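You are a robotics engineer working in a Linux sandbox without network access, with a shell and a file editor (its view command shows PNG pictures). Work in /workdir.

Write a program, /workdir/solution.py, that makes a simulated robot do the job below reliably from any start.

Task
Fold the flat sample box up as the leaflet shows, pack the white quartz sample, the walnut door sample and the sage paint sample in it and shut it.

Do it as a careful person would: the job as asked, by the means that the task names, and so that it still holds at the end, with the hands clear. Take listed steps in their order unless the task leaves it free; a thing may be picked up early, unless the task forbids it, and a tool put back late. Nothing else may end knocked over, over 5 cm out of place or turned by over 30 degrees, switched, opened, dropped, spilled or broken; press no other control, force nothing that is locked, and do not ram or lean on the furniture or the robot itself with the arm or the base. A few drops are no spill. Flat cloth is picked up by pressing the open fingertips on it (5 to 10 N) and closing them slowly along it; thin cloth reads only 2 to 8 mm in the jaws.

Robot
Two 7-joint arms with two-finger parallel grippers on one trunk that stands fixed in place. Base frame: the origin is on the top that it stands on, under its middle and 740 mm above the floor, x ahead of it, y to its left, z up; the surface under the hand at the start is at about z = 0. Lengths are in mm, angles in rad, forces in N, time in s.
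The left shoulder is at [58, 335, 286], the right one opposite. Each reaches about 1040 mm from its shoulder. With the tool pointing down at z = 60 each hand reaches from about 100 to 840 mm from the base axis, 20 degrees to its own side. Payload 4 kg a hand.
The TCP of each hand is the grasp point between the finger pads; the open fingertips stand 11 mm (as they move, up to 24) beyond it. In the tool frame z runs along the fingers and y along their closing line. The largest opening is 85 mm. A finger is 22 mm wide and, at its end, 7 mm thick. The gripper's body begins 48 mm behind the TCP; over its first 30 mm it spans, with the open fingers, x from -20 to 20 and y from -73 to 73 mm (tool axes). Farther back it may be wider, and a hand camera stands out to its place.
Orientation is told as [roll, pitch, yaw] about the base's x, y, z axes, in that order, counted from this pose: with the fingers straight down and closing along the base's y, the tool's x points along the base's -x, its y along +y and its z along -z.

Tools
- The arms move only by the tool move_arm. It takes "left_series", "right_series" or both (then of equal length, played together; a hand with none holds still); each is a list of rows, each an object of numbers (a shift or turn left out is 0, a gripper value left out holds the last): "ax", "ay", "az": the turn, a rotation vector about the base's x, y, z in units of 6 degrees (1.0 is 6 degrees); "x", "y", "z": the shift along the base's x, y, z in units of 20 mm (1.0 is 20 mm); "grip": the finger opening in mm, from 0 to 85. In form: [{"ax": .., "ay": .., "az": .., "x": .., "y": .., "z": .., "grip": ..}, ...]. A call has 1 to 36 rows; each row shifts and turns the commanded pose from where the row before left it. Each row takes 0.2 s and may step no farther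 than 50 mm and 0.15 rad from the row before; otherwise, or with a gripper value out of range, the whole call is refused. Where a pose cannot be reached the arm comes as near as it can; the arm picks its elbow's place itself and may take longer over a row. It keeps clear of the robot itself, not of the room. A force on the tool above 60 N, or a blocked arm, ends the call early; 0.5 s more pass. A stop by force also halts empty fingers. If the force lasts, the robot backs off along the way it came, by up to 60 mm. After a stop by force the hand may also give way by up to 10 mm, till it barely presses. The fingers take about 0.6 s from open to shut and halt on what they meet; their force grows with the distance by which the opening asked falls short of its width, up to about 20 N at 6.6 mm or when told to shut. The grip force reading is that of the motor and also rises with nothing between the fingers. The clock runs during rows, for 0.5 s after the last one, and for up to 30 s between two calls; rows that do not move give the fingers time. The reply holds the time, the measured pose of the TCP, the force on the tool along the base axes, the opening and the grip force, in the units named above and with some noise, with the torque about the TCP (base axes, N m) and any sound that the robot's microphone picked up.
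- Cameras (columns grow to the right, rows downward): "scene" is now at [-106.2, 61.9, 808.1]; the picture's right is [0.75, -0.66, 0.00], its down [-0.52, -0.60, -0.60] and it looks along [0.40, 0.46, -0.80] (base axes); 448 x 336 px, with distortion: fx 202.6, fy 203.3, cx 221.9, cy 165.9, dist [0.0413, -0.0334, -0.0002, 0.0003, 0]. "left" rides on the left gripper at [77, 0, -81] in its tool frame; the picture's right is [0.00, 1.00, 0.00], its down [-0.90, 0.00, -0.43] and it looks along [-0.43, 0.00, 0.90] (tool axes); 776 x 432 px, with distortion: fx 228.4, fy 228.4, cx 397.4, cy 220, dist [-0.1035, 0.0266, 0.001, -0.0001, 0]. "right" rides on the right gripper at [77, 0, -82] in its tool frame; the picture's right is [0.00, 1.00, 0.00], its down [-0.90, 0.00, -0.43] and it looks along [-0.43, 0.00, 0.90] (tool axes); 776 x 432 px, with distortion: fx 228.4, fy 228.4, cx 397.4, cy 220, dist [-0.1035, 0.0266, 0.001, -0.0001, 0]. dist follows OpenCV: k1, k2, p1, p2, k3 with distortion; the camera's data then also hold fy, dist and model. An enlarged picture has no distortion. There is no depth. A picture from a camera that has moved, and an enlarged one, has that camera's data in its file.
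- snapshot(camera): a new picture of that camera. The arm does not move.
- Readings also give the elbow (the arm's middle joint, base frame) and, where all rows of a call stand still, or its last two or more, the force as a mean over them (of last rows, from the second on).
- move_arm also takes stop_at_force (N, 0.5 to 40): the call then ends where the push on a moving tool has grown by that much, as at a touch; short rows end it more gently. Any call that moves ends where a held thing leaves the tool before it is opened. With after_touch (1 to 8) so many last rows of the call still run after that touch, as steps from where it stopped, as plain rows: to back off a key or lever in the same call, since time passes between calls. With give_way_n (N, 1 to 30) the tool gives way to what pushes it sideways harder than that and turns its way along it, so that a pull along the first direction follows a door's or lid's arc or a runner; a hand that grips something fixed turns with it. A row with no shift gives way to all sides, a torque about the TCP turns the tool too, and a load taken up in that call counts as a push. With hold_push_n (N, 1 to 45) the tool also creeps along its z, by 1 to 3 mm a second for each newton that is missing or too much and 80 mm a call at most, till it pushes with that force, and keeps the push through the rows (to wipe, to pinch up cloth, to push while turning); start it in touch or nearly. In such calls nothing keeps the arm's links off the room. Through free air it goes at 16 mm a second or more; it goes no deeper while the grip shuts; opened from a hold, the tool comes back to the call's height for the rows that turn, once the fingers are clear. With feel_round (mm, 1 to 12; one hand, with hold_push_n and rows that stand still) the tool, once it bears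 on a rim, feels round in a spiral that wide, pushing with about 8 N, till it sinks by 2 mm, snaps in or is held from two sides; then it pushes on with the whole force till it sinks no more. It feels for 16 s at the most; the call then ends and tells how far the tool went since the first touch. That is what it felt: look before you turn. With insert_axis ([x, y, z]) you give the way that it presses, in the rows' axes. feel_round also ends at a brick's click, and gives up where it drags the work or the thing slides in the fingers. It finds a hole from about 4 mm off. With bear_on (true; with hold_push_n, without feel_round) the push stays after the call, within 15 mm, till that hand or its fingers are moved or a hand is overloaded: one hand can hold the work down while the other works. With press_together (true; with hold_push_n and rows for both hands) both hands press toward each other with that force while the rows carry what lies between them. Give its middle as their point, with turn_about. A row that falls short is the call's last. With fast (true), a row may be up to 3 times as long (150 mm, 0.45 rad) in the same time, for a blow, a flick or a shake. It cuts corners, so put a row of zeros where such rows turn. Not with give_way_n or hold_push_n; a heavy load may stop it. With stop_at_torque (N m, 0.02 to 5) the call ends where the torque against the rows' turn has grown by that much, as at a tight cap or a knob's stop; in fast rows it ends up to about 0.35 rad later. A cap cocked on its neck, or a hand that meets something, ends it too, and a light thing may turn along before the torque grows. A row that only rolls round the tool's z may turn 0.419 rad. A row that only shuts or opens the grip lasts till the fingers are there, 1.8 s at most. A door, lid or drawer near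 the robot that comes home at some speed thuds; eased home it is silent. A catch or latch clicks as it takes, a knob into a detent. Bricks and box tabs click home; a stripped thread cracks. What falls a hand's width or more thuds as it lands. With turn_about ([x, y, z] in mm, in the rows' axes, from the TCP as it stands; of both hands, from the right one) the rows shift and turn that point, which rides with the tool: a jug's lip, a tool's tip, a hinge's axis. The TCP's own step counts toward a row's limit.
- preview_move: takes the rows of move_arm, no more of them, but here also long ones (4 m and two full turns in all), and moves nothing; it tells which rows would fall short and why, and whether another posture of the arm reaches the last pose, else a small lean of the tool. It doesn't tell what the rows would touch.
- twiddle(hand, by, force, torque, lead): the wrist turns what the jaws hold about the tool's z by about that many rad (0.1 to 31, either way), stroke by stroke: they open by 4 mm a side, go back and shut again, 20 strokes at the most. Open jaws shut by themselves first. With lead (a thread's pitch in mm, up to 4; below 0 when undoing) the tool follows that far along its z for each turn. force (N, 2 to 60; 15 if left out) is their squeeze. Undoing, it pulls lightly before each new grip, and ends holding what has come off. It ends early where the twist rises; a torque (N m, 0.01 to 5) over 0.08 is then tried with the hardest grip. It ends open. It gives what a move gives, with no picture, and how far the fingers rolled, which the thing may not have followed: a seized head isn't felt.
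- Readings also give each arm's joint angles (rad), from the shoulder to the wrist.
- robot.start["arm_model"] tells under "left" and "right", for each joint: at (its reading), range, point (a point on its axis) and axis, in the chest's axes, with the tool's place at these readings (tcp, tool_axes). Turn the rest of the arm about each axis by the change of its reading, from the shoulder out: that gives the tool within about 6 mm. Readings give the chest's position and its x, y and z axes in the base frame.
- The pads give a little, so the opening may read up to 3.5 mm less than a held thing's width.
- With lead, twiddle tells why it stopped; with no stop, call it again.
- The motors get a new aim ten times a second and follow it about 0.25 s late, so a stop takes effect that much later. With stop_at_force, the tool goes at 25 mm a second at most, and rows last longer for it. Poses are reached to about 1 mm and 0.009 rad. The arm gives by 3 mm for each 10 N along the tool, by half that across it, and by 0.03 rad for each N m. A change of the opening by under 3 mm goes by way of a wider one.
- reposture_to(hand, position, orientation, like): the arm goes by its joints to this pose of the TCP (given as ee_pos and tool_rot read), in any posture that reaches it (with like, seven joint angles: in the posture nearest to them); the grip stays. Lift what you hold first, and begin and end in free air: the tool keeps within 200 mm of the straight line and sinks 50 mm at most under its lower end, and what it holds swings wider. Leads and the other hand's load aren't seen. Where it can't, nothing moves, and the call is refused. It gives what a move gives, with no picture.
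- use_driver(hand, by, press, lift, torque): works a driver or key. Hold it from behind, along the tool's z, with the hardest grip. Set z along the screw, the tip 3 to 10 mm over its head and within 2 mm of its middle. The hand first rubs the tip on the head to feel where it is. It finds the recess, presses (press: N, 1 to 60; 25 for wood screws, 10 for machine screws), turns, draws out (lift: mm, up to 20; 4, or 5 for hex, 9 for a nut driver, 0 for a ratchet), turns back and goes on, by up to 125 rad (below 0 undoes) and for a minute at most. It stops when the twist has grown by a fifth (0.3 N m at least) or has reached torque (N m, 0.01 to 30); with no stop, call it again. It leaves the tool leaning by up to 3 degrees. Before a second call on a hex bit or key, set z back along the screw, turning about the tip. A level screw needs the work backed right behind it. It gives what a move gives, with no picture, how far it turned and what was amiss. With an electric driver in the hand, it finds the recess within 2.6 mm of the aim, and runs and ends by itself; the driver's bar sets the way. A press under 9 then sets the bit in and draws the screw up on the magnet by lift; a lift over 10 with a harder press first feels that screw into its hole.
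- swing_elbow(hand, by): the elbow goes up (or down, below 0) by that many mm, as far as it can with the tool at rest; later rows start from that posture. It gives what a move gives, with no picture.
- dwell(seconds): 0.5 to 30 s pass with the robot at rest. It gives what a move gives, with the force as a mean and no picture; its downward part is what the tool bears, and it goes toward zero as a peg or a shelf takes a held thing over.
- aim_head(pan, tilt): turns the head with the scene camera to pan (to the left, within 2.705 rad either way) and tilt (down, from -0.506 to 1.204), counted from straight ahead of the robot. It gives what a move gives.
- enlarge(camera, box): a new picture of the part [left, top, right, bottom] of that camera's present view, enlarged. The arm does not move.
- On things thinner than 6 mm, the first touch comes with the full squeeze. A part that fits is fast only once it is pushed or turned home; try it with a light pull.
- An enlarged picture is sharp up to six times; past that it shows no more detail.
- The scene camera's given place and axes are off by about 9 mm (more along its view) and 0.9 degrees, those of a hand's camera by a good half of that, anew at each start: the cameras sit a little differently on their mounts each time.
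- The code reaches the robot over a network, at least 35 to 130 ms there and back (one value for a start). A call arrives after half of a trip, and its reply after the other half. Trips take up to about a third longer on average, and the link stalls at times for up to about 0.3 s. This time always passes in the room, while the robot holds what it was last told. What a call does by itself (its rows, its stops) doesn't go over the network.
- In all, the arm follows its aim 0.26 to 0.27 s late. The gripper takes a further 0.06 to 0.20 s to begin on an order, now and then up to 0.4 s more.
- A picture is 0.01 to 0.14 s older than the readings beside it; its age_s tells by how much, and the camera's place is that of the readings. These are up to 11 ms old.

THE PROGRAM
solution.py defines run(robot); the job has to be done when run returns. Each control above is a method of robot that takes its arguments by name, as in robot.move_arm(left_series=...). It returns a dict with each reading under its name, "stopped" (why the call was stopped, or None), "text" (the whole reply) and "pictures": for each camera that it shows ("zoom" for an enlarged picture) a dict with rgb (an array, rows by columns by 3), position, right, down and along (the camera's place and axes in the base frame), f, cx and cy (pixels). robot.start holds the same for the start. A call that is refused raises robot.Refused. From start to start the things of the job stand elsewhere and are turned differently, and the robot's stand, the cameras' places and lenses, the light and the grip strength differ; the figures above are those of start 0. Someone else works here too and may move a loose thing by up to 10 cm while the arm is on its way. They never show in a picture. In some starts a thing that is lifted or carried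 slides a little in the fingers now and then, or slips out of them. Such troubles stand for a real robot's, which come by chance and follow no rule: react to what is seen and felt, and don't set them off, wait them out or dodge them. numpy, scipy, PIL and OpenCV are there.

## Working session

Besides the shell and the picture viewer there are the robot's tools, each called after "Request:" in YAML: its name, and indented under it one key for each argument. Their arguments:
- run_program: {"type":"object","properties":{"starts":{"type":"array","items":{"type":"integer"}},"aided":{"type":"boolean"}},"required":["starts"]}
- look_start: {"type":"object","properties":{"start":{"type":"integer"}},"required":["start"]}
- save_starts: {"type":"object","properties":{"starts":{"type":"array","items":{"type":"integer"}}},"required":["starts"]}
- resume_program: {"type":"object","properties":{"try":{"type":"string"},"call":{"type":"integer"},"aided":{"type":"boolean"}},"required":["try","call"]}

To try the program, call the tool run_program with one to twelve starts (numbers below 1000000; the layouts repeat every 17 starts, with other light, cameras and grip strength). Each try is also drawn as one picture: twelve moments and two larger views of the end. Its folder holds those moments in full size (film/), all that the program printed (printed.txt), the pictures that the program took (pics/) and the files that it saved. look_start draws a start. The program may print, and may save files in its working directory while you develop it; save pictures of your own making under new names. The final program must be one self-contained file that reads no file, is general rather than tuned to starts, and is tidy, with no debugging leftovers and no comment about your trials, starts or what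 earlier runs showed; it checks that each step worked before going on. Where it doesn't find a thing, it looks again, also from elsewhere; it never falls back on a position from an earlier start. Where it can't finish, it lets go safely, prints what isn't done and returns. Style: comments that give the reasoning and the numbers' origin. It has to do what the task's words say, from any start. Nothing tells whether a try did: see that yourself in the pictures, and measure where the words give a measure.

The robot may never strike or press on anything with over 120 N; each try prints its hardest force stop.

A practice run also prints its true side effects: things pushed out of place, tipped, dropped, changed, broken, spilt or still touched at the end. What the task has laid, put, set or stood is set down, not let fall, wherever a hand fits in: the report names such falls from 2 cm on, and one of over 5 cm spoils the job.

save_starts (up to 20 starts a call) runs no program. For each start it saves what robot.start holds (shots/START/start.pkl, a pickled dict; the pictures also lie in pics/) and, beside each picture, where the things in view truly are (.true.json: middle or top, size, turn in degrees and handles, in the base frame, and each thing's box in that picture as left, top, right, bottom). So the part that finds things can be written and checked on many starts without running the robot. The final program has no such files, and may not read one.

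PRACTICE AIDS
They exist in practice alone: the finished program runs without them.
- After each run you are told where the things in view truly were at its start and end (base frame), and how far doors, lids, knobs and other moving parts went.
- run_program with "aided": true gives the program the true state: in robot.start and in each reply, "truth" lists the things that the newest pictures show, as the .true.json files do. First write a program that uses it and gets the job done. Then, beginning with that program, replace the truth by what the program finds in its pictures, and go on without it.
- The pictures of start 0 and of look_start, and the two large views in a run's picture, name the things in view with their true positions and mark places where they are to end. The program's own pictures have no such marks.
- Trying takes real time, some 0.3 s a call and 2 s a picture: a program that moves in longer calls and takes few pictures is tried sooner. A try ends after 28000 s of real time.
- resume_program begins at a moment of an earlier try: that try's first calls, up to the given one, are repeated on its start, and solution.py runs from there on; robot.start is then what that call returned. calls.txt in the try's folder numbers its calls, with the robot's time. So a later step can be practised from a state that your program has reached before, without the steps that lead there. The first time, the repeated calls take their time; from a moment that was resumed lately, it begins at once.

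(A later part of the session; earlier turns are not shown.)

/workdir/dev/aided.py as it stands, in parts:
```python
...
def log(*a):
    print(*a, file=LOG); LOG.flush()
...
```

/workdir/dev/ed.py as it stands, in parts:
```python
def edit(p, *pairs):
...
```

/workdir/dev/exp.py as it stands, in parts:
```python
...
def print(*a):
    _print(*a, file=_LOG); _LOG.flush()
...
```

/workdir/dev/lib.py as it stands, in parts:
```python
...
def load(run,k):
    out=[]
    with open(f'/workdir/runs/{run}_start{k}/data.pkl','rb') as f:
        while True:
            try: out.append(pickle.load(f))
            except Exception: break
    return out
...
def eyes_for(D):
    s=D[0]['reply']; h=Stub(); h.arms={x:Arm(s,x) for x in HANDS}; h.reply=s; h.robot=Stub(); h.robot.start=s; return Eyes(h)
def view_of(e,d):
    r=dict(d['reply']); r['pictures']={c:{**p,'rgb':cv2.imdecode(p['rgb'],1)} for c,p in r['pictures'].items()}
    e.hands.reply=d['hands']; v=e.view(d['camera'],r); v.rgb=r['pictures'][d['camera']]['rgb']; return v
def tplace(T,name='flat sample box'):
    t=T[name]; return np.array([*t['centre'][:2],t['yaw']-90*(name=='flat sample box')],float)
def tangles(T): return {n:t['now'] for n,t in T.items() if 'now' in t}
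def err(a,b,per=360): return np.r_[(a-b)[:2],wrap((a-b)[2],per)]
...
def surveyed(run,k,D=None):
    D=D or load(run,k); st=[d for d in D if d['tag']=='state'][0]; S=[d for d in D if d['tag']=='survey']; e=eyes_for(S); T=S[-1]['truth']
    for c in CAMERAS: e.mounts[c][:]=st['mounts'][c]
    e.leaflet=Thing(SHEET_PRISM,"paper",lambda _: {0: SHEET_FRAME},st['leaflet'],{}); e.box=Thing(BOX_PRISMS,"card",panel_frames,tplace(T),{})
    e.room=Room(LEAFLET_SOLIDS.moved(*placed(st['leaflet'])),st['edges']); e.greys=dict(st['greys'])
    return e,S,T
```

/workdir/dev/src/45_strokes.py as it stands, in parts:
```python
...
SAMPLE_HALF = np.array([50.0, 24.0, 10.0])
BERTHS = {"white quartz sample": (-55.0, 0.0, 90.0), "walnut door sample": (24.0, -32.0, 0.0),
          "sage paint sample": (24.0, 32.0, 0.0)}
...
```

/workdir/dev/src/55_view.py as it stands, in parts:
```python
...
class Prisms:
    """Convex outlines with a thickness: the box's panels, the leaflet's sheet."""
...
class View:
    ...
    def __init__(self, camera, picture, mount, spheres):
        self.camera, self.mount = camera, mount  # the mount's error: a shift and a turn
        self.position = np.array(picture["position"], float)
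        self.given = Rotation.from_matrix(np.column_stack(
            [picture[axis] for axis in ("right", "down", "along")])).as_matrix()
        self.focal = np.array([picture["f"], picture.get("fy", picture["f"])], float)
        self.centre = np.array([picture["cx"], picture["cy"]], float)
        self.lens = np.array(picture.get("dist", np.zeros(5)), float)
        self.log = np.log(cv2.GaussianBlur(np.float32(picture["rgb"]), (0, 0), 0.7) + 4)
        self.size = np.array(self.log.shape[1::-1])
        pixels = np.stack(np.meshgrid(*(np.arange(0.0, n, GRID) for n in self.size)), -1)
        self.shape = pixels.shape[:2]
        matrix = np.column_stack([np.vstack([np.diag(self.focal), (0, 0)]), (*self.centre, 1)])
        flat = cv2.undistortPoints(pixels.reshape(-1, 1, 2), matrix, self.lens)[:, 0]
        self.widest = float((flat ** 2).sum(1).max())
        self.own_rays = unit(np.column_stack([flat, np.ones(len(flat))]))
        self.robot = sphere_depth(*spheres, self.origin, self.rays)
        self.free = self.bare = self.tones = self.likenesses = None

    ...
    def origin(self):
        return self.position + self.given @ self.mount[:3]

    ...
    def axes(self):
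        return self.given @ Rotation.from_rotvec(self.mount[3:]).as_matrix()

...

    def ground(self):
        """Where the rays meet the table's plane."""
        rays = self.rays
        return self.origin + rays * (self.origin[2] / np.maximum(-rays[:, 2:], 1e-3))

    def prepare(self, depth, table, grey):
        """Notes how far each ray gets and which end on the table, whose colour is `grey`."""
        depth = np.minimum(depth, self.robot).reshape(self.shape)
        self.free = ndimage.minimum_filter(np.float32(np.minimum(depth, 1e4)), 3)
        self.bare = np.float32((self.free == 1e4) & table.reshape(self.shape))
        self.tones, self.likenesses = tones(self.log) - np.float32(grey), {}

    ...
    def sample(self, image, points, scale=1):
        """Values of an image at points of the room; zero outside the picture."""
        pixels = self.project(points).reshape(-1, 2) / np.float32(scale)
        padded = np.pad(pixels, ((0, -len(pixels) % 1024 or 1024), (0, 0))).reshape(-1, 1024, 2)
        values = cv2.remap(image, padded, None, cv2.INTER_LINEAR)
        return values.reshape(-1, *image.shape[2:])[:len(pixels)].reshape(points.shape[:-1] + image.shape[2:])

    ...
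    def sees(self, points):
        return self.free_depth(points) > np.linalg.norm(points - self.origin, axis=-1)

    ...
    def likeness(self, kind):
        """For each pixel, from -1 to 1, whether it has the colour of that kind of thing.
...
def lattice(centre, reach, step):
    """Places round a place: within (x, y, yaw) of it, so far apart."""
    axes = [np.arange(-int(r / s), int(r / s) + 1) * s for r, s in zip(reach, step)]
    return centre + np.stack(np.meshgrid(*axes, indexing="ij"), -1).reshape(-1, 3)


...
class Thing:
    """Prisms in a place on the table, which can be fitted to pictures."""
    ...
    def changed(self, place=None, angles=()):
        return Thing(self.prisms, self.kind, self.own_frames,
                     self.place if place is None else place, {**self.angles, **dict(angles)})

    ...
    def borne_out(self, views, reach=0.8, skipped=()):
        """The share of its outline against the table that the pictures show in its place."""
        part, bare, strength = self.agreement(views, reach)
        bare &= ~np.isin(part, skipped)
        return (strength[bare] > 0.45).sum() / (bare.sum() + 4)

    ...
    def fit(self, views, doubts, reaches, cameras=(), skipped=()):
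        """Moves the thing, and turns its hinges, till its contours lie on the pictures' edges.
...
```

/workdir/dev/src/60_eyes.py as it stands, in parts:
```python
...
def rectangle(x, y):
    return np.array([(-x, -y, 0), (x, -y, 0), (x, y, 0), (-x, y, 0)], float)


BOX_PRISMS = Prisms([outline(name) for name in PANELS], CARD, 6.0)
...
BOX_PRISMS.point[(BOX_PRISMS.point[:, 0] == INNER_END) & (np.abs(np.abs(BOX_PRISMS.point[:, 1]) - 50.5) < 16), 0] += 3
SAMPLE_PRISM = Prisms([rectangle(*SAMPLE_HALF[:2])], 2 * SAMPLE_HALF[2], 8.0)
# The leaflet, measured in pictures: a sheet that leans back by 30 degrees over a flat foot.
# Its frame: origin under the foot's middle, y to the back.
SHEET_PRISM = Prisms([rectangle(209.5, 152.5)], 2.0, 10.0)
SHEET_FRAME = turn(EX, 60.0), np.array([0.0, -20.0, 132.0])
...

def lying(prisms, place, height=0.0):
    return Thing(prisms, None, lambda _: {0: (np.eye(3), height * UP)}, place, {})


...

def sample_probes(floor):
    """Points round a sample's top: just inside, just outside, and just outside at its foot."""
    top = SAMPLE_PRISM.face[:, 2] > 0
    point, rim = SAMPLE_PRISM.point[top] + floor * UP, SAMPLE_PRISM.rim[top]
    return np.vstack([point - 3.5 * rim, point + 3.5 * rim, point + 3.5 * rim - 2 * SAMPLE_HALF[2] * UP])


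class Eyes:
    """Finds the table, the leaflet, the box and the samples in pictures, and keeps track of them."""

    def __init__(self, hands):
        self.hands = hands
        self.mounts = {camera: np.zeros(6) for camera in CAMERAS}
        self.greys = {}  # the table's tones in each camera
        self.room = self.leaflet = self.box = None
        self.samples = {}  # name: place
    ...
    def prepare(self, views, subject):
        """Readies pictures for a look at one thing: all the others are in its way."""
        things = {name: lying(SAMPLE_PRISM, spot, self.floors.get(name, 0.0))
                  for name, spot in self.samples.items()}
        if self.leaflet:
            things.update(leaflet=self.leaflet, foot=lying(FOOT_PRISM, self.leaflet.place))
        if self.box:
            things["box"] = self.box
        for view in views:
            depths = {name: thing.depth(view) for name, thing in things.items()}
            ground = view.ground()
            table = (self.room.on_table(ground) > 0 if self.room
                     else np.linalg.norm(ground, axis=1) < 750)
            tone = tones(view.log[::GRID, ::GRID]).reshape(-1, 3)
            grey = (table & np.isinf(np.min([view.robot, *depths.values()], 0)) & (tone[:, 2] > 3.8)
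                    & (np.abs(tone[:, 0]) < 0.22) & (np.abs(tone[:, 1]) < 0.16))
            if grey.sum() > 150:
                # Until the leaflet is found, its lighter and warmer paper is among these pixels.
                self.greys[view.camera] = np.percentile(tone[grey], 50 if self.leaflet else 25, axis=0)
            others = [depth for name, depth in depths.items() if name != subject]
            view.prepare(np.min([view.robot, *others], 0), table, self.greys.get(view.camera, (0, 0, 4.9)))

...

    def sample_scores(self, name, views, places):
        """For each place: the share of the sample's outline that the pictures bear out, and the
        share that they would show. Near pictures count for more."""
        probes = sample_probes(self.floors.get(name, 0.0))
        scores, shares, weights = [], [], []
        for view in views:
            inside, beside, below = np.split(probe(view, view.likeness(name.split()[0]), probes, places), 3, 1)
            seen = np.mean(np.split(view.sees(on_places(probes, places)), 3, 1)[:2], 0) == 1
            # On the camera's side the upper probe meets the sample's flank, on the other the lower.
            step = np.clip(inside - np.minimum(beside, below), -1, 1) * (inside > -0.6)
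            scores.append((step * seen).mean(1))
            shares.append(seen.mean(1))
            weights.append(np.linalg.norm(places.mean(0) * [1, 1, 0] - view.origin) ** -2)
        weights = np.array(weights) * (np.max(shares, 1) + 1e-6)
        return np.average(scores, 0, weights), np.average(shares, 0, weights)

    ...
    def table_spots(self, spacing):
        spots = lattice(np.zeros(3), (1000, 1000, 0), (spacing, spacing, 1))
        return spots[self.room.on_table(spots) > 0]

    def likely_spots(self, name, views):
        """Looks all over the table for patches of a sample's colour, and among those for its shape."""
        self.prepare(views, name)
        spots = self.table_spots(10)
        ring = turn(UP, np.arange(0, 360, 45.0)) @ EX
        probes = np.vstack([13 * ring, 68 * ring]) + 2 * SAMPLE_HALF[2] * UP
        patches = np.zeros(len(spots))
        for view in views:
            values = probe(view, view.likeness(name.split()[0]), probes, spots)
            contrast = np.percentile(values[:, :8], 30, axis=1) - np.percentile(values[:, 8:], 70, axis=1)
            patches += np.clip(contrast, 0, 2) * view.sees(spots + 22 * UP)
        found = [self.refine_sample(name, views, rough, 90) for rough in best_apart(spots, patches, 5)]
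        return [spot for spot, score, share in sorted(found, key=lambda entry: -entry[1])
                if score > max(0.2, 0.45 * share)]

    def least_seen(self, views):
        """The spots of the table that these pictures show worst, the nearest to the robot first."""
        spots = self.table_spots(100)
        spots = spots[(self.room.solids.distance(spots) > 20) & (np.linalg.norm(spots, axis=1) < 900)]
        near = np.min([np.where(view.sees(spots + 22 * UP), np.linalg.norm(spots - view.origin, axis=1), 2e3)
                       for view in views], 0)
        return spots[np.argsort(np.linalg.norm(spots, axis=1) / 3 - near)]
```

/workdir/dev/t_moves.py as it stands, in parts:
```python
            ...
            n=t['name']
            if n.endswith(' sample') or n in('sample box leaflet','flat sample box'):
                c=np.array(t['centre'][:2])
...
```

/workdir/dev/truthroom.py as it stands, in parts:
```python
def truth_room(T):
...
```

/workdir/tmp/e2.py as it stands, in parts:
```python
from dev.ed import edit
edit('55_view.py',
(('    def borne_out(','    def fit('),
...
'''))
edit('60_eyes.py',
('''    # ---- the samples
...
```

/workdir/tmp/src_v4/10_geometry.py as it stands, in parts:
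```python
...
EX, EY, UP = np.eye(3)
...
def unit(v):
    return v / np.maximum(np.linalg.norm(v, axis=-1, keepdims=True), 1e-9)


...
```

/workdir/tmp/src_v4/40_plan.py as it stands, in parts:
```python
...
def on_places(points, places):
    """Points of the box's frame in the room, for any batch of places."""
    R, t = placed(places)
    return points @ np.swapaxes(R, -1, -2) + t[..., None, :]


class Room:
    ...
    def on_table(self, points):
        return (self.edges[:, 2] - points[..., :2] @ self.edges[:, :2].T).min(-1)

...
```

```bash
cd /workdir/dev && cat > t_moves2.py <<'EOF'
from lib import *
D=load('061',2)
for i,d in enumerate(D):
    if d.get('step')==1 and d['tag'] in('carry','run') or d.get('step')==0 and d['tag']=='do':
        w=[t for t in d['reply'].get('truth') or [] if t['name'].startswith('white')]
        print(i,d['tag'],d['camera'],d['hands']['time_s'],d['hands'][d['camera']+'_ee_pos'] if d['camera']!='scene' else '',[(t['centre'],t['yaw']) for t in w])
EOF
python3 t_moves2.py | head -8; awk '$2>=240 && $2<=262' ../runs/061_start2/calls.txt | tr '\n' ';'; cat ../runs/061_start2/printed.txt | tail -3 | cut -c1-300; ls ../runs/061_start2/
```

```text
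23 do left 227.5 [237.5, 366.6, 125.4] [([613.0, 469.0, 10.0], 138.0)]
24 do scene 227.5  [([613.0, 469.0, 10.0], 138.0)]
25 carry left 256.7 [613.0, 469.4, 104.2] [([613.0, 469.0, 10.0], 138.0)]
26 run left 261.6 [614.1, 468.7, 55.2] [([661.0, 446.0, 10.0], 140.0)]
27 run scene 261.6  [([661.0, 446.0, 10.0], 140.0)]
28 run right 261.6 [159.1, 43.0, 427.3] [([661.0, 446.0, 10.0], 140.0)]
29 run scene 261.6  [([661.0, 446.0, 10.0], 140.0)]
30 carry left 291.7 [466.0, 532.1, 104.3] [([661.0, 446.0, 10.0], 140.0)]
93 252.2 s move_arm;94 255.6 s move_arm;95 256.7 s reposture_to;96 256.8 s snapshot;97 258.4 s move_arm;98 260.4 s move_arm;99 261.6 s move_arm;100 261.7 s snapshot;101 261.8 s snapshot;102 261.9 s snapshot;103 262.0 s snapshot;SURVEY t=109 cpu=61 leaf [-1.3 -1.2 -0.1] box [-0.9 -0.3  0.4] [-5.  -2.3  1. ] [-2.7 -4.7 -2. ] [-8.1  7.1  0.5] [956. 348. 260. 436.]
calls.txt
data.pkl
film
film.png
log.txt
pics
printed.txt
solution.py
```

```bash
cd /workdir && cat > tmp/e3.py <<'EOF'
from dev.ed import edit
edit('55_view.py',
(('        matrix = np.column_stack([np.vstack','        self.robot = sphere_depth'),
'''        self.own_rays = self.rays_through(pixels)
        self.widest = float((self.own_rays[:, 2] ** -2).max() - 1)
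'''),
('''    def ground(self):
        """Where the rays meet the table's plane."""
        rays = self.rays
        return self.origin + rays * (self.origin[2] / np.maximum(-rays[:, 2:], 1e-3))
''','''    def rays_through(self, pixels):
        """The rays through pixels, in the camera's own axes."""
        matrix = np.column_stack([np.vstack([np.diag(self.focal), (0, 0)]), (*self.centre, 1)])
        flat = cv2.undistortPoints(np.float64(pixels).reshape(-1, 1, 2), matrix, self.lens)[:, 0]
        return unit(np.column_stack([flat, np.ones(len(flat))]))

    def ground(self, pixels=None, height=0.0):
        """Where the rays, or those through these pixels, come down to a height."""
        rays = self.rays if pixels is None else self.rays_through(pixels) @ self.axes.T
        return self.origin + rays * ((self.origin[2] - height) / np.maximum(-rays[:, 2:], 1e-3))
'''),
('''    def prepare(self, depth, table, grey):
        """Notes how far each ray gets and which end on the table, whose colour is `grey`."""''',
'''    def prepare(self, depth, table, grey):
        """Notes how far each ray gets, and which end on the table, whose colour is `grey`.

        If `table` is None, the thing to be seen stands out against anything, as against the table.
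        """'''),
('''        self.bare = np.float32((self.free == 1e4) & table.reshape(self.shape))''',
'''        self.bare = np.float32(self.free > 0 if table is None
                               else (self.free == 1e4) & table.reshape(self.shape))'''),
)
edit('60_eyes.py',
('''SAMPLE_PRISM = Prisms([rectangle(*SAMPLE_HALF[:2])], 2 * SAMPLE_HALF[2], 8.0)
''','''SAMPLE_PRISM = Prisms([rectangle(*SAMPLE_HALF[:2])], 2 * SAMPLE_HALF[2], 5.0)
SAMPLE_TOP = Prisms([rectangle(*SAMPLE_HALF[:2])], 0.2, 5.0)
'''),
('''def lying(prisms, place, height=0.0):
    return Thing(prisms, None,''','''def lying(prisms, place, height=0.0, kind=None):
    return Thing(prisms, kind,'''),
(('def sample_probes(','class Eyes:'),
'''def sample_thing(name, place, floor):
    """What shows of a sample in its own colour. The white one's flanks are as grey as the table."""
    kind = name.split()[0]
    if kind == "white":
        return lying(SAMPLE_TOP, place, floor + 2 * SAMPLE_HALF[2], kind)
    return lying(SAMPLE_PRISM, place, floor, kind)


'''),
('''view.prepare(np.min([view.robot, *others], 0), table, self.greys''','''view.prepare(np.min([view.robot, *others], 0), None if subject in BERTHS else table,
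                         self.greys'''),
(('    def sample_scores(','    def least_seen('),
'''    def likely_spots(self, name, views):
        """The places of patches with a sample's colour and about its size, the likeliest first."""
        kind, found = name.split()[0], []
        # How much lighter white is than the table depends on the shadows and on the exposure.
        for view, level in itertools.product(views, (0.0, 0.5, 1.0, 1.5) if kind == "white" else (0.0,)):
            mask = np.uint8(view.likeness(kind) > level)
            for border in cv2.findContours(mask, cv2.RETR_LIST, cv2.CHAIN_APPROX_NONE)[0]:
                if len(border) < 14:
                    continue
                corners = view.ground(border, SAMPLE_HALF[2] * (1 + (kind == "white")))
                middle, sides, yaw = cv2.minAreaRect(np.float32(corners[:, :2]))
                spot = np.array([*middle, yaw + 90 * (sides[1] > sides[0])])
                misfit = np.abs(np.log((np.sort(sides)[::-1] + 1) / (2 * SAMPLE_HALF[:2]))).sum()
                if misfit < 0.9 and self.room.on_table(spot) > -20 and view.sees(np.array([*middle, 40.0])):
                    found.append((misfit + np.linalg.norm(corners[0] - view.origin) / 1000, spot))
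        spots = []
        for _, spot in sorted(found, key=lambda entry: entry[0]):
            if all(np.linalg.norm((spot - other)[:2]) > 15 for other in spots):
                spots.append(spot)
        return spots[:8]

    def fit_sample(self, name, views, spot):
        """Notes a sample's place if the pictures show its colour and its outline near this spot."""
        thing = sample_thing(name, spot, self.floors.get(name, 0.0))
        views = [view for view in views if np.linalg.norm(view.origin[:2] - spot[:2]) < 1.5 * view.origin[2]]
        if not views or thing.fit(views, {"place": 10}, (12, 8, 5, 3, 2))["place"] > 2.5:
            return False
        face = lattice(np.zeros(3), (40, 16, 0), (10, 8, 1)) + (self.floors.get(name, 0.0) + 21) * UP
        face = on_places(face, thing.place)
        colour = np.concatenate([view.sample(view.likeness(thing.kind), face)[view.sees(face)] for view in views])
        self.debug = thing.borne_out(views, 1.5), (colour > 0).sum() / (len(colour) + 1), thing
        if thing.borne_out(views, 1.5) < 0.72 or (colour > 0).sum() < 0.55 * len(colour) + 3:
            return False
        self.samples[name] = thing.place
        return True

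    def follow_sample(self, name, views):
        """Looks for a sample where it was, and then anywhere in these pictures; True if found."""
        self.prepare(views, name)
        return (name in self.samples and self.fit_sample(name, views, self.samples[name])
                or any(self.fit_sample(name, views, spot) for spot in self.likely_spots(name, views)))

'''),
('''        spots = self.table_spots(100)
        spots = spots[(self.room''','''        spots = lattice(np.zeros(3), (1000, 1000, 0), (100, 100, 1))
        spots = spots[self.room.on_table(spots) > 0]
        spots = spots[(self.room'''),
)
EOF
PYTHONPATH=. python3 tmp/e3.py; cat > dev/t_sam4.py <<'EOF'
from lib import *
def go(run,k):
    D=load(run,k); S=[d for d in D if d['tag']=='survey']
    if any(d['tag']=='state' for d in D): e,S,T=surveyed(run,k,D)
    else:
        e=eyes_for(S); T=S[-1]['truth']; e.box=Thing(BOX_PRISMS,"card",panel_frames,tplace(T),{}); e.room=truth_room(T)[0]
        e.leaflet=Thing(SHEET_PRISM,"paper",lambda _: {0: SHEET_FRAME},tplace(T,'sample box leaflet'),{})
    V=[view_of(e,d) for d in S[6:12]]; t0=time.process_time(); out=[]
    for n in BERTHS:
        ok=e.follow_sample(n,V); out.append(f"{err(e.samples[n],tplace(T,n),180)} {e.debug[0]:.2f} {e.debug[1]:.2f}" if ok else 'NONE')
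    print(run,k,*out,'cpu %.1f'%(time.process_time()-t0))
    for d in D:
        if d['tag']!='carry': continue
        T=d['truth']; e.box=e.box.changed(tplace(T)); e.box.angles=tangles(T); P=np.array(d['hands'][d['camera']+'_ee_pos'])
        n=min(BERTHS,key=lambda n:np.linalg.norm((tplace(T,n)-P)[:2])); e.samples={m:tplace(T,m) for m in BERTHS}; e.floors={m:T[m]['centre'][2]-10 for m in BERTHS}
        e.samples[n]=e.samples[n]+[5,-4,3]; v=view_of(e,d); ok=e.follow_sample(n,[v]); a=err(e.samples[n],tplace(T,n),180); e.debug=(0,0) if not hasattr(e,'debug') else e.debug
        print('   ',n[:5],int(e.floors[n]),ok,a,'%.2f %.2f'%e.debug[:2],end=';')
    print()
for a in sys.argv[1:]: go(a.split(':')[0],int(a.split(':')[1]))
EOF
cd dev; (python3 t_sam4.py 061:0 061:11 061:2 061:9 > ../tmp/a.txt & python3 t_sam4.py 061:4 061:7 060:1 060:2 060:6 060:11 > ../tmp/b.txt; wait); cat ../tmp/a.txt ../tmp/b.txt | grep .
```

```text
061 0 NONE NONE [-4.5 -3.8 -0.5] 0.78 0.84 cpu 2.5
061 11 [-0.5 -3.6  0.5] 0.97 0.99 [-0.2 -1.9  0.3] 0.97 0.86 [-0.9 -2.2 -0.6] 0.98 0.82 cpu 2.5
    walnu 0 True [-0.  -0.7  0.1] 0.94 0.80;    walnu 0 True [-0.3 -0.5  0.1] 0.94 0.80;    sage  0 True [-0.1 -0.3 -0.2] 0.94 0.80;    sage  0 True [-1.2 -0.8 -0.3] 0.94 0.80;
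061 2 [-5.1 -2.   0.6] 0.96 0.99 [-1.7 -1.5  1. ] 0.97 0.81 [-1.5 -0.2 -0.3] 0.98 0.77 cpu 2.4
    sage  0 True [-0.4  0.5  0.1] 0.94 0.80;    sage  0 True [0.4 0.3 0.2] 0.94 0.80;    white 0 True [-1.8  0.7  0.4] 0.94 0.98;    walnu 0 True [-2.3 -2.1 -0.2] 0.92 0.78;    walnu 0 True [-3.3 -1.9  0.2] 0.90 0.80;    white 0 True [-1.5  1.5 -0.3] 0.94 0.98;    white 0 True [-1.8  0.9 -0.2] 0.94 0.98;
061 9 [-2.6 -4.9 -0.8] 0.94 0.98 [ 0.5 -2.1 -0.7] 0.95 0.67 [-1.6 -2.6 -0.2] 0.99 0.78 cpu 2.2
    sage  0 True [-0.4  0.3 -0. ] 0.94 0.80;    sage  0 True [ 0.1  1.3 -0.3] 0.94 0.80;    walnu 0 True [-2.3 -0.2 -0.6] 0.90 0.80;    walnu 0 True [-2.4  0.  -0.4] 0.90 0.80;    white 0 True [-0.  -0.1 -0.6] 0.94 0.98;    white 3 True [-1.1  0.2 -0.4] 0.94 0.98;    walnu 0 True [-0.3  0.5 -0.5] 0.94 0.80;    walnu 3 True [-0.5  0.3 -0.7] 0.92 0.80;    sage  0 True [ 0.4  0.9 -0.5] 0.94 0.80;    sage  3 True [-1.2  0.  -0.4] 0.92 0.76;
061 4 [-6.7 -9.2 -0.9] 0.78 0.98 [-1.6 -0.4  0.4] 0.98 0.86 [-2.7  0.7  0.1] 0.98 0.81 cpu 2.2
    white 0 True [-0.2  2.  -0.4] 0.94 0.98;    white 0 True [ 0.2  1.7 -0.1] 0.94 0.98;
061 7 [-1.2 -2.6  0.3] 0.98 0.99 [-0.5 -0.2  0.8] 0.97 0.85 [-1.  -1.6  0.3] 0.95 0.80 cpu 2.3
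    white 0 True [1.5 1.1 0.2] 0.94 0.98;    white 0 True [1.5 0.5 0.1] 0.94 0.98;    walnu 0 True [-0.1 -0.9 -0.3] 0.94 0.80;    walnu 0 True [ 0.2 -1.   0.1] 0.94 0.76;
060 1 [ 3.8 -7.7 -0.3] 0.94 0.99 [ 7.1  0.5 -0.2] 0.88 0.81 [ 1.4  4.6 -0.1] 0.80 0.82 cpu 1.7
060 2 [-4.3 -2.2  0.4] 0.94 0.98 [ 0.4 -2.   0.3] 0.94 0.79 [-1.6 -0.8 -0. ] 0.98 0.78 cpu 2.8
060 6 [-0.9 -8.  -0.6] 0.92 0.98 NONE [-1.1 -5.7  0.1] 0.95 0.85 cpu 2.1
060 11 [ 0.6 -4.2  0.1] 0.96 0.99 [ 0.6 -3.1 -0.7] 0.98 0.85 [-0.5 -3.3 -0.5] 0.92 0.80 cpu 2.2
```

```bash
cd /workdir && cat dev/mock.py
```

```text
"""Kinematic stand-in for the robot: catches code errors and planning dead ends offline."""
import os; os.environ['OMP_NUM_THREADS']=os.environ['OPENBLAS_NUM_THREADS']='1'
import copy, pickle, json, sys, time
os.chdir('/workdir/tmp')
src = open('/workdir/tmp/mock_solution.py').read().replace("open('log.txt'", f"open('mock{sys.argv[1]}.txt'")
G = {'__name__': 'solution'}; exec(compile(src, '/workdir/tmp/mock_solution.py', 'exec'), G); globals().update({k: v for k, v in G.items() if k != '__name__'})
class Mock:
    class Refused(Exception): pass
    def __init__(s, k):
        s.start = pickle.load(open(f'/workdir/shots/{k}/start.pkl', 'rb')); s.T = {}; s.k = k
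        for c in ('scene', 'left', 'right'):
            for x in json.load(open(f'/workdir/shots/{k}/pics/000_{c}.true.json'))['things']: s.T[x['name']] = x
        s.start['truth'] = list(s.T.values()); s.start.setdefault('text', '')
        s.arms = {h: Arm(s.start, h) for h in HANDS}; s.q = {h: np.array(s.start[h+'_joint angles']) for h in HANDS}
        s.w = {h: 85. for h in HANDS}; s.F = {h: np.zeros(3) for h in HANDS}; s.t = 0; s.calls = 0
    def set(s, name, a):
        n = 'flat sample box '+name; s.T[n] = {**s.T.get(n, {'name': n}), 'now': a}
    def reply(s, stopped=None):
        s.calls += 1; r = {'stopped': stopped, 'text': stopped or '', 'time_s': s.t, 'truth': list(s.T.values()), 'pictures': {}}
        for h in HANDS:
            _, _, P, R = s.arms[h].forward(s.q[h])
            r.update({h+'_ee_pos': P, h+'_tool_rot': Rotation.from_matrix(R@TOOL_DOWN).as_euler('xyz'), h+'_joint angles': s.q[h], h+'_ft_force': s.F[h], h+'_grip_width': s.w[h]})
        return r
    def move_arm(s, left_series=None, right_series=None, **o):
        why = None
        for h, rows in (('left', left_series), ('right', right_series)):
            if not rows: continue
            assert len(rows) <= 36
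            _, _, P, R = s.arms[h].forward(s.q[h])
            for r in rows:
                d = 20*np.array([r.get(k, 0) for k in 'xyz']); v = np.radians(6)*np.array([r.get('a'+k, 0) for k in 'xyz'])
                assert np.linalg.norm(d) <= 50 and np.linalg.norm(v) <= 0.15 or o.get('fast'), (d, v)
                P = P+d; R = Rotation.from_rotvec(v).as_matrix()@R
                for _ in range(6): s.q[h], e = s.arms[h].step(s.q[h], P, R)
                if e > 0.004 or s.arms[h].joint_room(s.q[h]) < 0: why = 'out of reach (mock)'
                if 'grip' in r: assert 0 <= r['grip'] <= 85; s.w[h] = r['grip'] or s.held
            s.F[h] = UP*o.get('hold_push_n', 0)
        s.t += 0.2*len(left_series or right_series)+0.6
        return s.reply(why or ('touch' if 'stop_at_force' in o and s.touch else None))
    touch = False; held = 0
    def reposture_to(s, hand, position, orientation, like):
        s.t += 0.8+2.86*np.abs(np.array(like)-s.q[hand]).max(); s.q[hand] = np.array(like); return s.reply()
    def snapshot(s, camera): return s.reply()
    def dwell(s, seconds): s.t += seconds; return s.reply()
def install(m):
    """Lets the mock's world follow what the program means to do."""
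    if not hasattr(Job, '_do'): Job._do, Job._slide, Job._carry = Job.do, Job.slide, Job.carry
    out = []
    def do(self, index, *a):
        kind, name = STEPS[index]; state = copy.deepcopy((m.T, m.q, m.w))
        try: Job._do(self, index, *a)
        except Trouble as t:
            out.append(f'!!{kind} {name}: {t}')
            if sum(o.startswith('!!') for o in out) == 1: pickle.dump((index, m.T, m.q, m.w, self.packed, state), open(f'fail{m.k}.pkl', 'wb'))
            raise
        for n, v in after(kind, name, self.seen.angles).items(): m.set(n, v)
        self.hands.reply = m.reply(); self.seen.update(); out.append(f"{kind[:2]}{(self.holder or '-')[0]}{m.t:.0f}")
    def look(s, hand):
        b = m.T['flat sample box']
        m.T['flat sample box'] = {**b, 'centre': [*s.place[:2], 2], 'yaw': s.place[2] + 90}
        for n, v in s.samples.items(): m.T[n] = {**m.T[n], 'centre': [*v[:2], 10], 'yaw': v[2]}
        s.hands.reply = m.reply(); s.update()
    def slide(self, *a):
        m.held = 3; r = Job._slide(self, *a); m.held = 0; x, y, w = self.seen.place
        out.append(f'[{(x+y)*.707:.0f},{(x-y)*.707:.0f},{wrap(w-45):.0f}]' if self.seen.wall_d < 500 else f'[{x:.0f},{y:.0f},{w:.0f}]'); return r
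    def carry(self, name, hand, *a):
        m.held = 47; r = Job._carry(self, name, hand, *a); m.held = 0
        if r: out.append(f'({name[:2]}{hand[0]}{"" if a[-1] else "^"})')
        return r
    Job.do, Job.slide, Job.carry, TrueEyes.look = do, slide, carry, look
    Job.lift_edge = lambda *a: True
    return out
def failed(k, before=False):
    """The job as it stood at its first failure."""
    m = Mock(k); index, m.T, m.q, m.w, packed, state = pickle.load(open(f'fail{k}.pkl', 'rb'))
    if before: m.T, m.q, m.w = state
    m.start.update(m.reply()); out = install(m); job = Job(m); job.packed = packed
    job.trace = lambda *a: print(*a)
    return m, job, index
if __name__ == '__main__':
    for k in map(int, sys.argv[1:]):
        m = Mock(k); G['TRUTH'].clear(); G['LAST'].clear(); t0 = time.time(); out = install(m)
        G['run'](m); print(k, ' '.join(out), f'calls {m.calls} cpu {time.time()-t0:.0f}', flush=True)
```

```bash
cd /workdir; wc -l dev/src/*; cat dev/src/60_eyes.py
```

```text
   102 dev/src/10_geometry.py
   160 dev/src/20_arm.py
   110 dev/src/30_box.py
   366 dev/src/40_plan.py
   442 dev/src/45_strokes.py
   202 dev/src/50_motion.py
   360 dev/src/55_view.py
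   271 dev/src/60_eyes.py
   522 dev/src/65_crew.py
   255 dev/src/70_job.py
  2790 total


# --------------------------------------------------------------------------- what is where

def rectangle(x, y):
    return np.array([(-x, -y, 0), (x, -y, 0), (x, y, 0), (-x, y, 0)], float)


BOX_PRISMS = Prisms([outline(name) for name in PANELS], CARD, 6.0)
# The inner wall's two tabs stand out by 3 mm.
BOX_PRISMS.point[(BOX_PRISMS.point[:, 0] == INNER_END) & (np.abs(np.abs(BOX_PRISMS.point[:, 1]) - 50.5) < 16), 0] += 3
SAMPLE_PRISM = Prisms([rectangle(*SAMPLE_HALF[:2])], 2 * SAMPLE_HALF[2], 5.0)
SAMPLE_TOP = Prisms([rectangle(*SAMPLE_HALF[:2])], 0.2, 5.0)
# The leaflet, measured in pictures: a sheet that leans back by 30 degrees over a flat foot.
# Its frame: origin under the foot's middle, y to the back.
SHEET_PRISM = Prisms([rectangle(209.5, 152.5)], 2.0, 10.0)
SHEET_FRAME = turn(EX, 60.0), np.array([0.0, -20.0, 132.0])
FOOT_PRISM = Prisms([rectangle(210, 97)], 4.0, 50.0)
LEAFLET_SOLIDS = Solids([solid(SHEET_FRAME[1], (210, 153, 0), SHEET_FRAME[0], 4),
                         solid((0, 0, 0), (210, 96, 0), rounding=4),
                         solid((0, 20, 80), (170, 0, 80), rounding=20)])


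def lying(prisms, place, height=0.0, kind=None):
    return Thing(prisms, kind, lambda _: {0: (np.eye(3), height * UP)}, place, {})


def body_spheres():
    """The robot's fixed parts as strings of spheres."""
    centres, radii = [], []
    for middle, axes, half, rounding in ROBOT_BODY.items[:-1]:
        along = np.argmax(half)
        for t in np.linspace(-1, 1, int(half[along] / 12) + 2):
            centres.append(middle + t * half[along] * axes[:, along])
            radii.append(rounding + np.sort(half)[1])
    return np.array(centres), np.array(radii)


def best_rectangle(weights):
    """Rows and columns of the block round the middle of an array that has the greatest sum."""
    middle = len(weights) // 2
    bounds = [[middle - 8, middle + 8], [middle - 8, middle + 8]]
    for axis in (0, 1) * 4:
        low, high = bounds[1 - axis]
        running = np.r_[0, np.cumsum(np.moveaxis(weights, axis, 0)[:, low:high].sum(1))]
        bounds[axis] = [running[:middle].argmin(), middle + running[middle:].argmax()]
    return running[bounds[1][1]] - running[bounds[1][0]], bounds


def sample_thing(name, place, floor):
    """What shows of a sample in its own colour. The white one's flanks are as grey as the table."""
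    kind = name.split()[0]
    if kind == "white":
        return lying(SAMPLE_TOP, place, floor + 2 * SAMPLE_HALF[2], kind)
    return lying(SAMPLE_PRISM, place, floor, kind)


class Eyes:
    """Finds the table, the leaflet, the box and the samples in pictures, and keeps track of them."""

    def __init__(self, hands):
        self.hands = hands
        self.mounts = {camera: np.zeros(6) for camera in CAMERAS}
        self.greys = {}  # the table's tones in each camera
        self.room = self.leaflet = self.box = None
        self.samples = {}  # name: place
        self.floors = {}  # name: the height of what it lies on

    @property
    def place(self):
        return self.box.place

    @property
    def angles(self):
        return self.box.angles

    def sample_solids(self, but=None):
        return Solids(sample_solid(spot) for name, spot in self.samples.items() if name != but)

    # ---- pictures

    def view(self, camera, reply=None):
        """The picture that a reply holds, or a new one."""
        reply = reply or self.hands.robot.snapshot(camera=camera)
        centres, radii = [[part] for part in body_spheres()]
        for hand, arm in self.hands.arms.items():
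            readings = reply if hand + "_ee_pos" in reply else self.hands.reply
            centres.append(arm.spheres(readings[hand + "_joint angles"], readings[hand + "_grip_width"]))
            radii.append(RADII)
        view = View(camera, reply["pictures"][camera], self.mounts[camera],
                    (np.vstack(centres), np.concatenate(radii)))
        self.prepare([view], "box")
        return view

    def head_views(self, pans):
        """Pictures of the table from the head, turned to these sides."""
        for pan in pans:
            reply = self.hands.robot.aim_head(pan=float(pan), tilt=1.1)
            yield self.view("scene", reply if reply.get("pictures") else None)

    def lens(self, hand):
        """The place of a hand's camera in the tool's frame."""
        start = self.hands.robot.start
        P, R = tool_pose(start, hand)
        return R.T @ (start["pictures"][hand]["position"] - P)

    def prepare(self, views, subject):
        """Readies pictures for a look at one thing: all the others are in its way."""
        things = {name: lying(SAMPLE_PRISM, spot, self.floors.get(name, 0.0))
                  for name, spot in self.samples.items()}
        if self.leaflet:
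            things.update(leaflet=self.leaflet, foot=lying(FOOT_PRISM, self.leaflet.place))
        if self.box:
            things["box"] = self.box
        for view in views:
            depths = {name: thing.depth(view) for name, thing in things.items()}
            ground = view.ground()
            table = (self.room.on_table(ground) > 0 if self.room
                     else np.linalg.norm(ground, axis=1) < 750)
            tone = tones(view.log[::GRID, ::GRID]).reshape(-1, 3)
            grey = (table & np.isinf(np.min([view.robot, *depths.values()], 0)) & (tone[:, 2] > 3.8)
                    & (np.abs(tone[:, 0]) < 0.22) & (np.abs(tone[:, 1]) < 0.16))
            if grey.sum() > 150:
                # Until the leaflet is found, its lighter and warmer paper is among these pixels.
                self.greys[view.camera] = np.percentile(tone[grey], 50 if self.leaflet else 25, axis=0)
            others = [depth for name, depth in depths.items() if name != subject]
            view.prepare(np.min([view.robot, *others], 0), None if subject in BERTHS else table,
                         self.greys.get(view.camera, (0, 0, 4.9)))

    # ---- the first look round

    def find_leaflet(self, views):
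        """The leaflet stands within reach, and faces the robot more than not."""
        places = lattice(np.zeros(3), (850, 850, 177), (20, 20, 6))
        back = (turn(UP, places[:, 2]) @ EY * places)[:, :2].sum(1)
        places = places[(back > 100) & (np.hypot(*places[:, :2].T) < 850)]
        leaflet = Thing(SHEET_PRISM, "paper", lambda _: {0: SHEET_FRAME}, np.zeros(3), {})
        self.prepare(views, "leaflet")
        leaflet.search(views, places, overhead=True)
        self.leaflet = leaflet

    def find_blank(self, views):
        places = lattice(np.zeros(3), (800, 800, 177), (20, 20, 6))
        box = Thing(BOX_PRISMS, "card", panel_frames, np.zeros(3), {})
        self.prepare(views, "box")
        box.search(views, places[np.hypot(*places[:, :2].T) < 800], overhead=True)
        self.box = box

    def follow_blank(self, view):
        """Finds the blank again in a picture whose camera's mount is not yet known."""
        for reach in ((0, 0, 0), (120, 120, 36)):
            box = self.box.changed()
            box.search([view], lattice(box.place, reach, (20, 20, 6)))
            box.fit([view], {"place": 10}, (6, 4))
            if box.borne_out([view], 4) > 0.6:
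                self.box = box
                return True
        return False

    def calibrate(self, close, far):
        """Fits the blank's place and the cameras' mounts to pictures taken from several sides;
        tells if they all agree then."""
        for reaches in ((10, 7, 5, 3), (3, 2, 1.5, 1.5)):
            self.prepare(close, "box")
            self.box.fit(close, {"place": 15}, reaches, HANDS)
        self.prepare(far, "box")
        self.box.fit(far, {"place": 0.1}, (20, 12, 8), ["scene"])
        return min(self.box.borne_out([view]) for view in close) > 0.7

    def follow_leaflet(self, views):
        self.prepare(views, "leaflet")
        self.leaflet.fit(views, {"place": 15}, (14, 8, 5, 3))
        return np.mean(self.leaflet.agreement(views, 3)[2] > 0.45) > 0.6

    def find_room(self, views, spare):
        """The table is the rectangle round the robot that holds the most grey; a wall rises from
        the edge behind the leaflet. The furniture is taken as larger by `spare`."""
        cell, half = 8.0, 150
        points = np.stack([*np.mgrid[-half:half + 1, -half:half + 1] * cell,
                           np.zeros((2 * half + 1,) * 2)], -1)
        self.prepare(views, None)
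        votes = sum(view.sample(view.evidence("table"), points) * 300 * view.origin[2]
                    / ((points - view.origin) ** 2).sum(-1) for view in views)
        weights = np.clip(4 * votes, -1, 1) - 0.03  # what no picture shows is not counted on
        weights[(LEAFLET_SOLIDS.moved(*placed(self.leaflet.place)).distance(points) < 0)] = 0.5
        found = []
        for yaw in self.leaflet.place[2] + np.arange(-40, 40, 0.5):
            matrix = cv2.getRotationMatrix2D((half, half), -yaw, 1.0)
            found.append((*best_rectangle(cv2.warpAffine(np.float32(weights), matrix, weights.shape)), yaw))
        _, bounds, yaw = max(found, key=lambda fit: fit[0])
        axes = turn(UP, yaw)
        edges = [(*sign * axes[:2, axis], sign * (bounds[axis][sign > 0] - half - 0.5) * cell)
                 for axis in (0, 1) for sign in (-1, 1)]
        wall = solid(axes[:, 1] * (edges[3][2] + 500), (3000, 500, 3000), axes, 4)
        furniture = Solids([wall]) + LEAFLET_SOLIDS.moved(*placed(self.leaflet.place))
        self.room = Room(Solids((c, A, h, r + spare) for c, A, h, r in furniture.items), edges)

    # ---- keeping track of the box

    def follow_box(self, views, worked=(), doubt=6.0):
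        """Fits the box to new pictures; tells if they leave no doubt about it.

        `worked` holds a row of possible settings for each hinge that a stroke has turned.
        """
        self.prepare(views, "box")
        names = [name for options in worked for name in options[0]]
        skipped = [number for name in names for number in riding_on(name)]
        creeping = {name: 1.5 for name, angle in self.angles.items() if abs(angle) > 3}
        box = self.box.changed()
        box.fit(views, {"place": doubt, **creeping}, (1.5 * doubt, doubt, 3), skipped=skipped)
        margins = [box.turn_to_fit(views, options) for options in worked]
        doubts = box.fit(views, {"place": doubt, **creeping, **dict.fromkeys(names, 4)}, (3, 2, 1.5))
        share = box.borne_out(views, 1.5)
        self.debug = margins, doubts, share, box
        if share < 0.6:
            return False
        self.box = box
        return min(margins, default=9) > 4 and doubts["place"] < 1.2 and all(doubts[name] < 3 for name in names)

    # ---- the samples

    def likely_spots(self, name, views):
        """The places of patches with a sample's colour and about its size, the likeliest first."""
        kind, found = name.split()[0], []
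        # How much lighter white is than the table depends on the shadows and on the exposure.
        for view, level in itertools.product(views, (0.0, 0.5, 1.0, 1.5) if kind == "white" else (0.0,)):
            mask = np.uint8(view.likeness(kind) > level)
            for border in cv2.findContours(mask, cv2.RETR_LIST, cv2.CHAIN_APPROX_NONE)[0]:
                if len(border) < 14:
                    continue
                corners = view.ground(border, SAMPLE_HALF[2] * (1 + (kind == "white")))
                middle, sides, yaw = cv2.minAreaRect(np.float32(corners[:, :2]))
                spot = np.array([*middle, yaw + 90 * (sides[1] > sides[0])])
                misfit = np.abs(np.log((np.sort(sides)[::-1] + 1) / (2 * SAMPLE_HALF[:2]))).sum()
                if misfit < 0.9 and self.room.on_table(spot) > -20 and view.sees(np.array([*middle, 40.0])):
                    found.append((misfit + np.linalg.norm(corners[0] - view.origin) / 1000, spot))
        spots = []
        for _, spot in sorted(found, key=lambda entry: entry[0]):
            if all(np.linalg.norm((spot - other)[:2]) > 15 for other in spots):
                spots.append(spot)
        return spots[:8]

    def fit_sample(self, name, views, spot):
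        """Notes a sample's place if the pictures show its colour and its outline near this spot."""
        thing = sample_thing(name, spot, self.floors.get(name, 0.0))
        views = [view for view in views if np.linalg.norm(view.origin[:2] - spot[:2]) < 1.5 * view.origin[2]]
        if not views or thing.fit(views, {"place": 10}, (12, 8, 5, 3, 2))["place"] > 2.5:
            return False
        face = lattice(np.zeros(3), (40, 16, 0), (10, 8, 1)) + (self.floors.get(name, 0.0) + 21) * UP
        face = on_places(face, thing.place)
        colour = np.concatenate([view.sample(view.likeness(thing.kind), face)[view.sees(face)] for view in views])
        self.debug = thing.borne_out(views, 1.5), (colour > 0).sum() / (len(colour) + 1), thing
        if thing.borne_out(views, 1.5) < 0.72 or (colour > 0).sum() < 0.55 * len(colour) + 3:
            return False
        self.samples[name] = thing.place
        return True

    def follow_sample(self, name, views):
        """Looks for a sample where it was, and then anywhere in these pictures; True if found."""
        self.prepare(views, name)
        return (name in self.samples and self.fit_sample(name, views, self.samples[name])
                or any(self.fit_sample(name, views, spot) for spot in self.likely_spots(name, views)))

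    def least_seen(self, views):
        """The spots of the table that these pictures show worst, the nearest to the robot first."""
        spots = lattice(np.zeros(3), (1000, 1000, 0), (100, 100, 1))
        spots = spots[self.room.on_table(spots) > 0]
        spots = spots[(self.room.solids.distance(spots) > 20) & (np.linalg.norm(spots, axis=1) < 900)]
        near = np.min([np.where(view.sees(spots + 22 * UP), np.linalg.norm(spots - view.origin, axis=1), 2e3)
                       for view in views], 0)
        return spots[np.argsort(np.linalg.norm(spots, axis=1) / 3 - near)]
```

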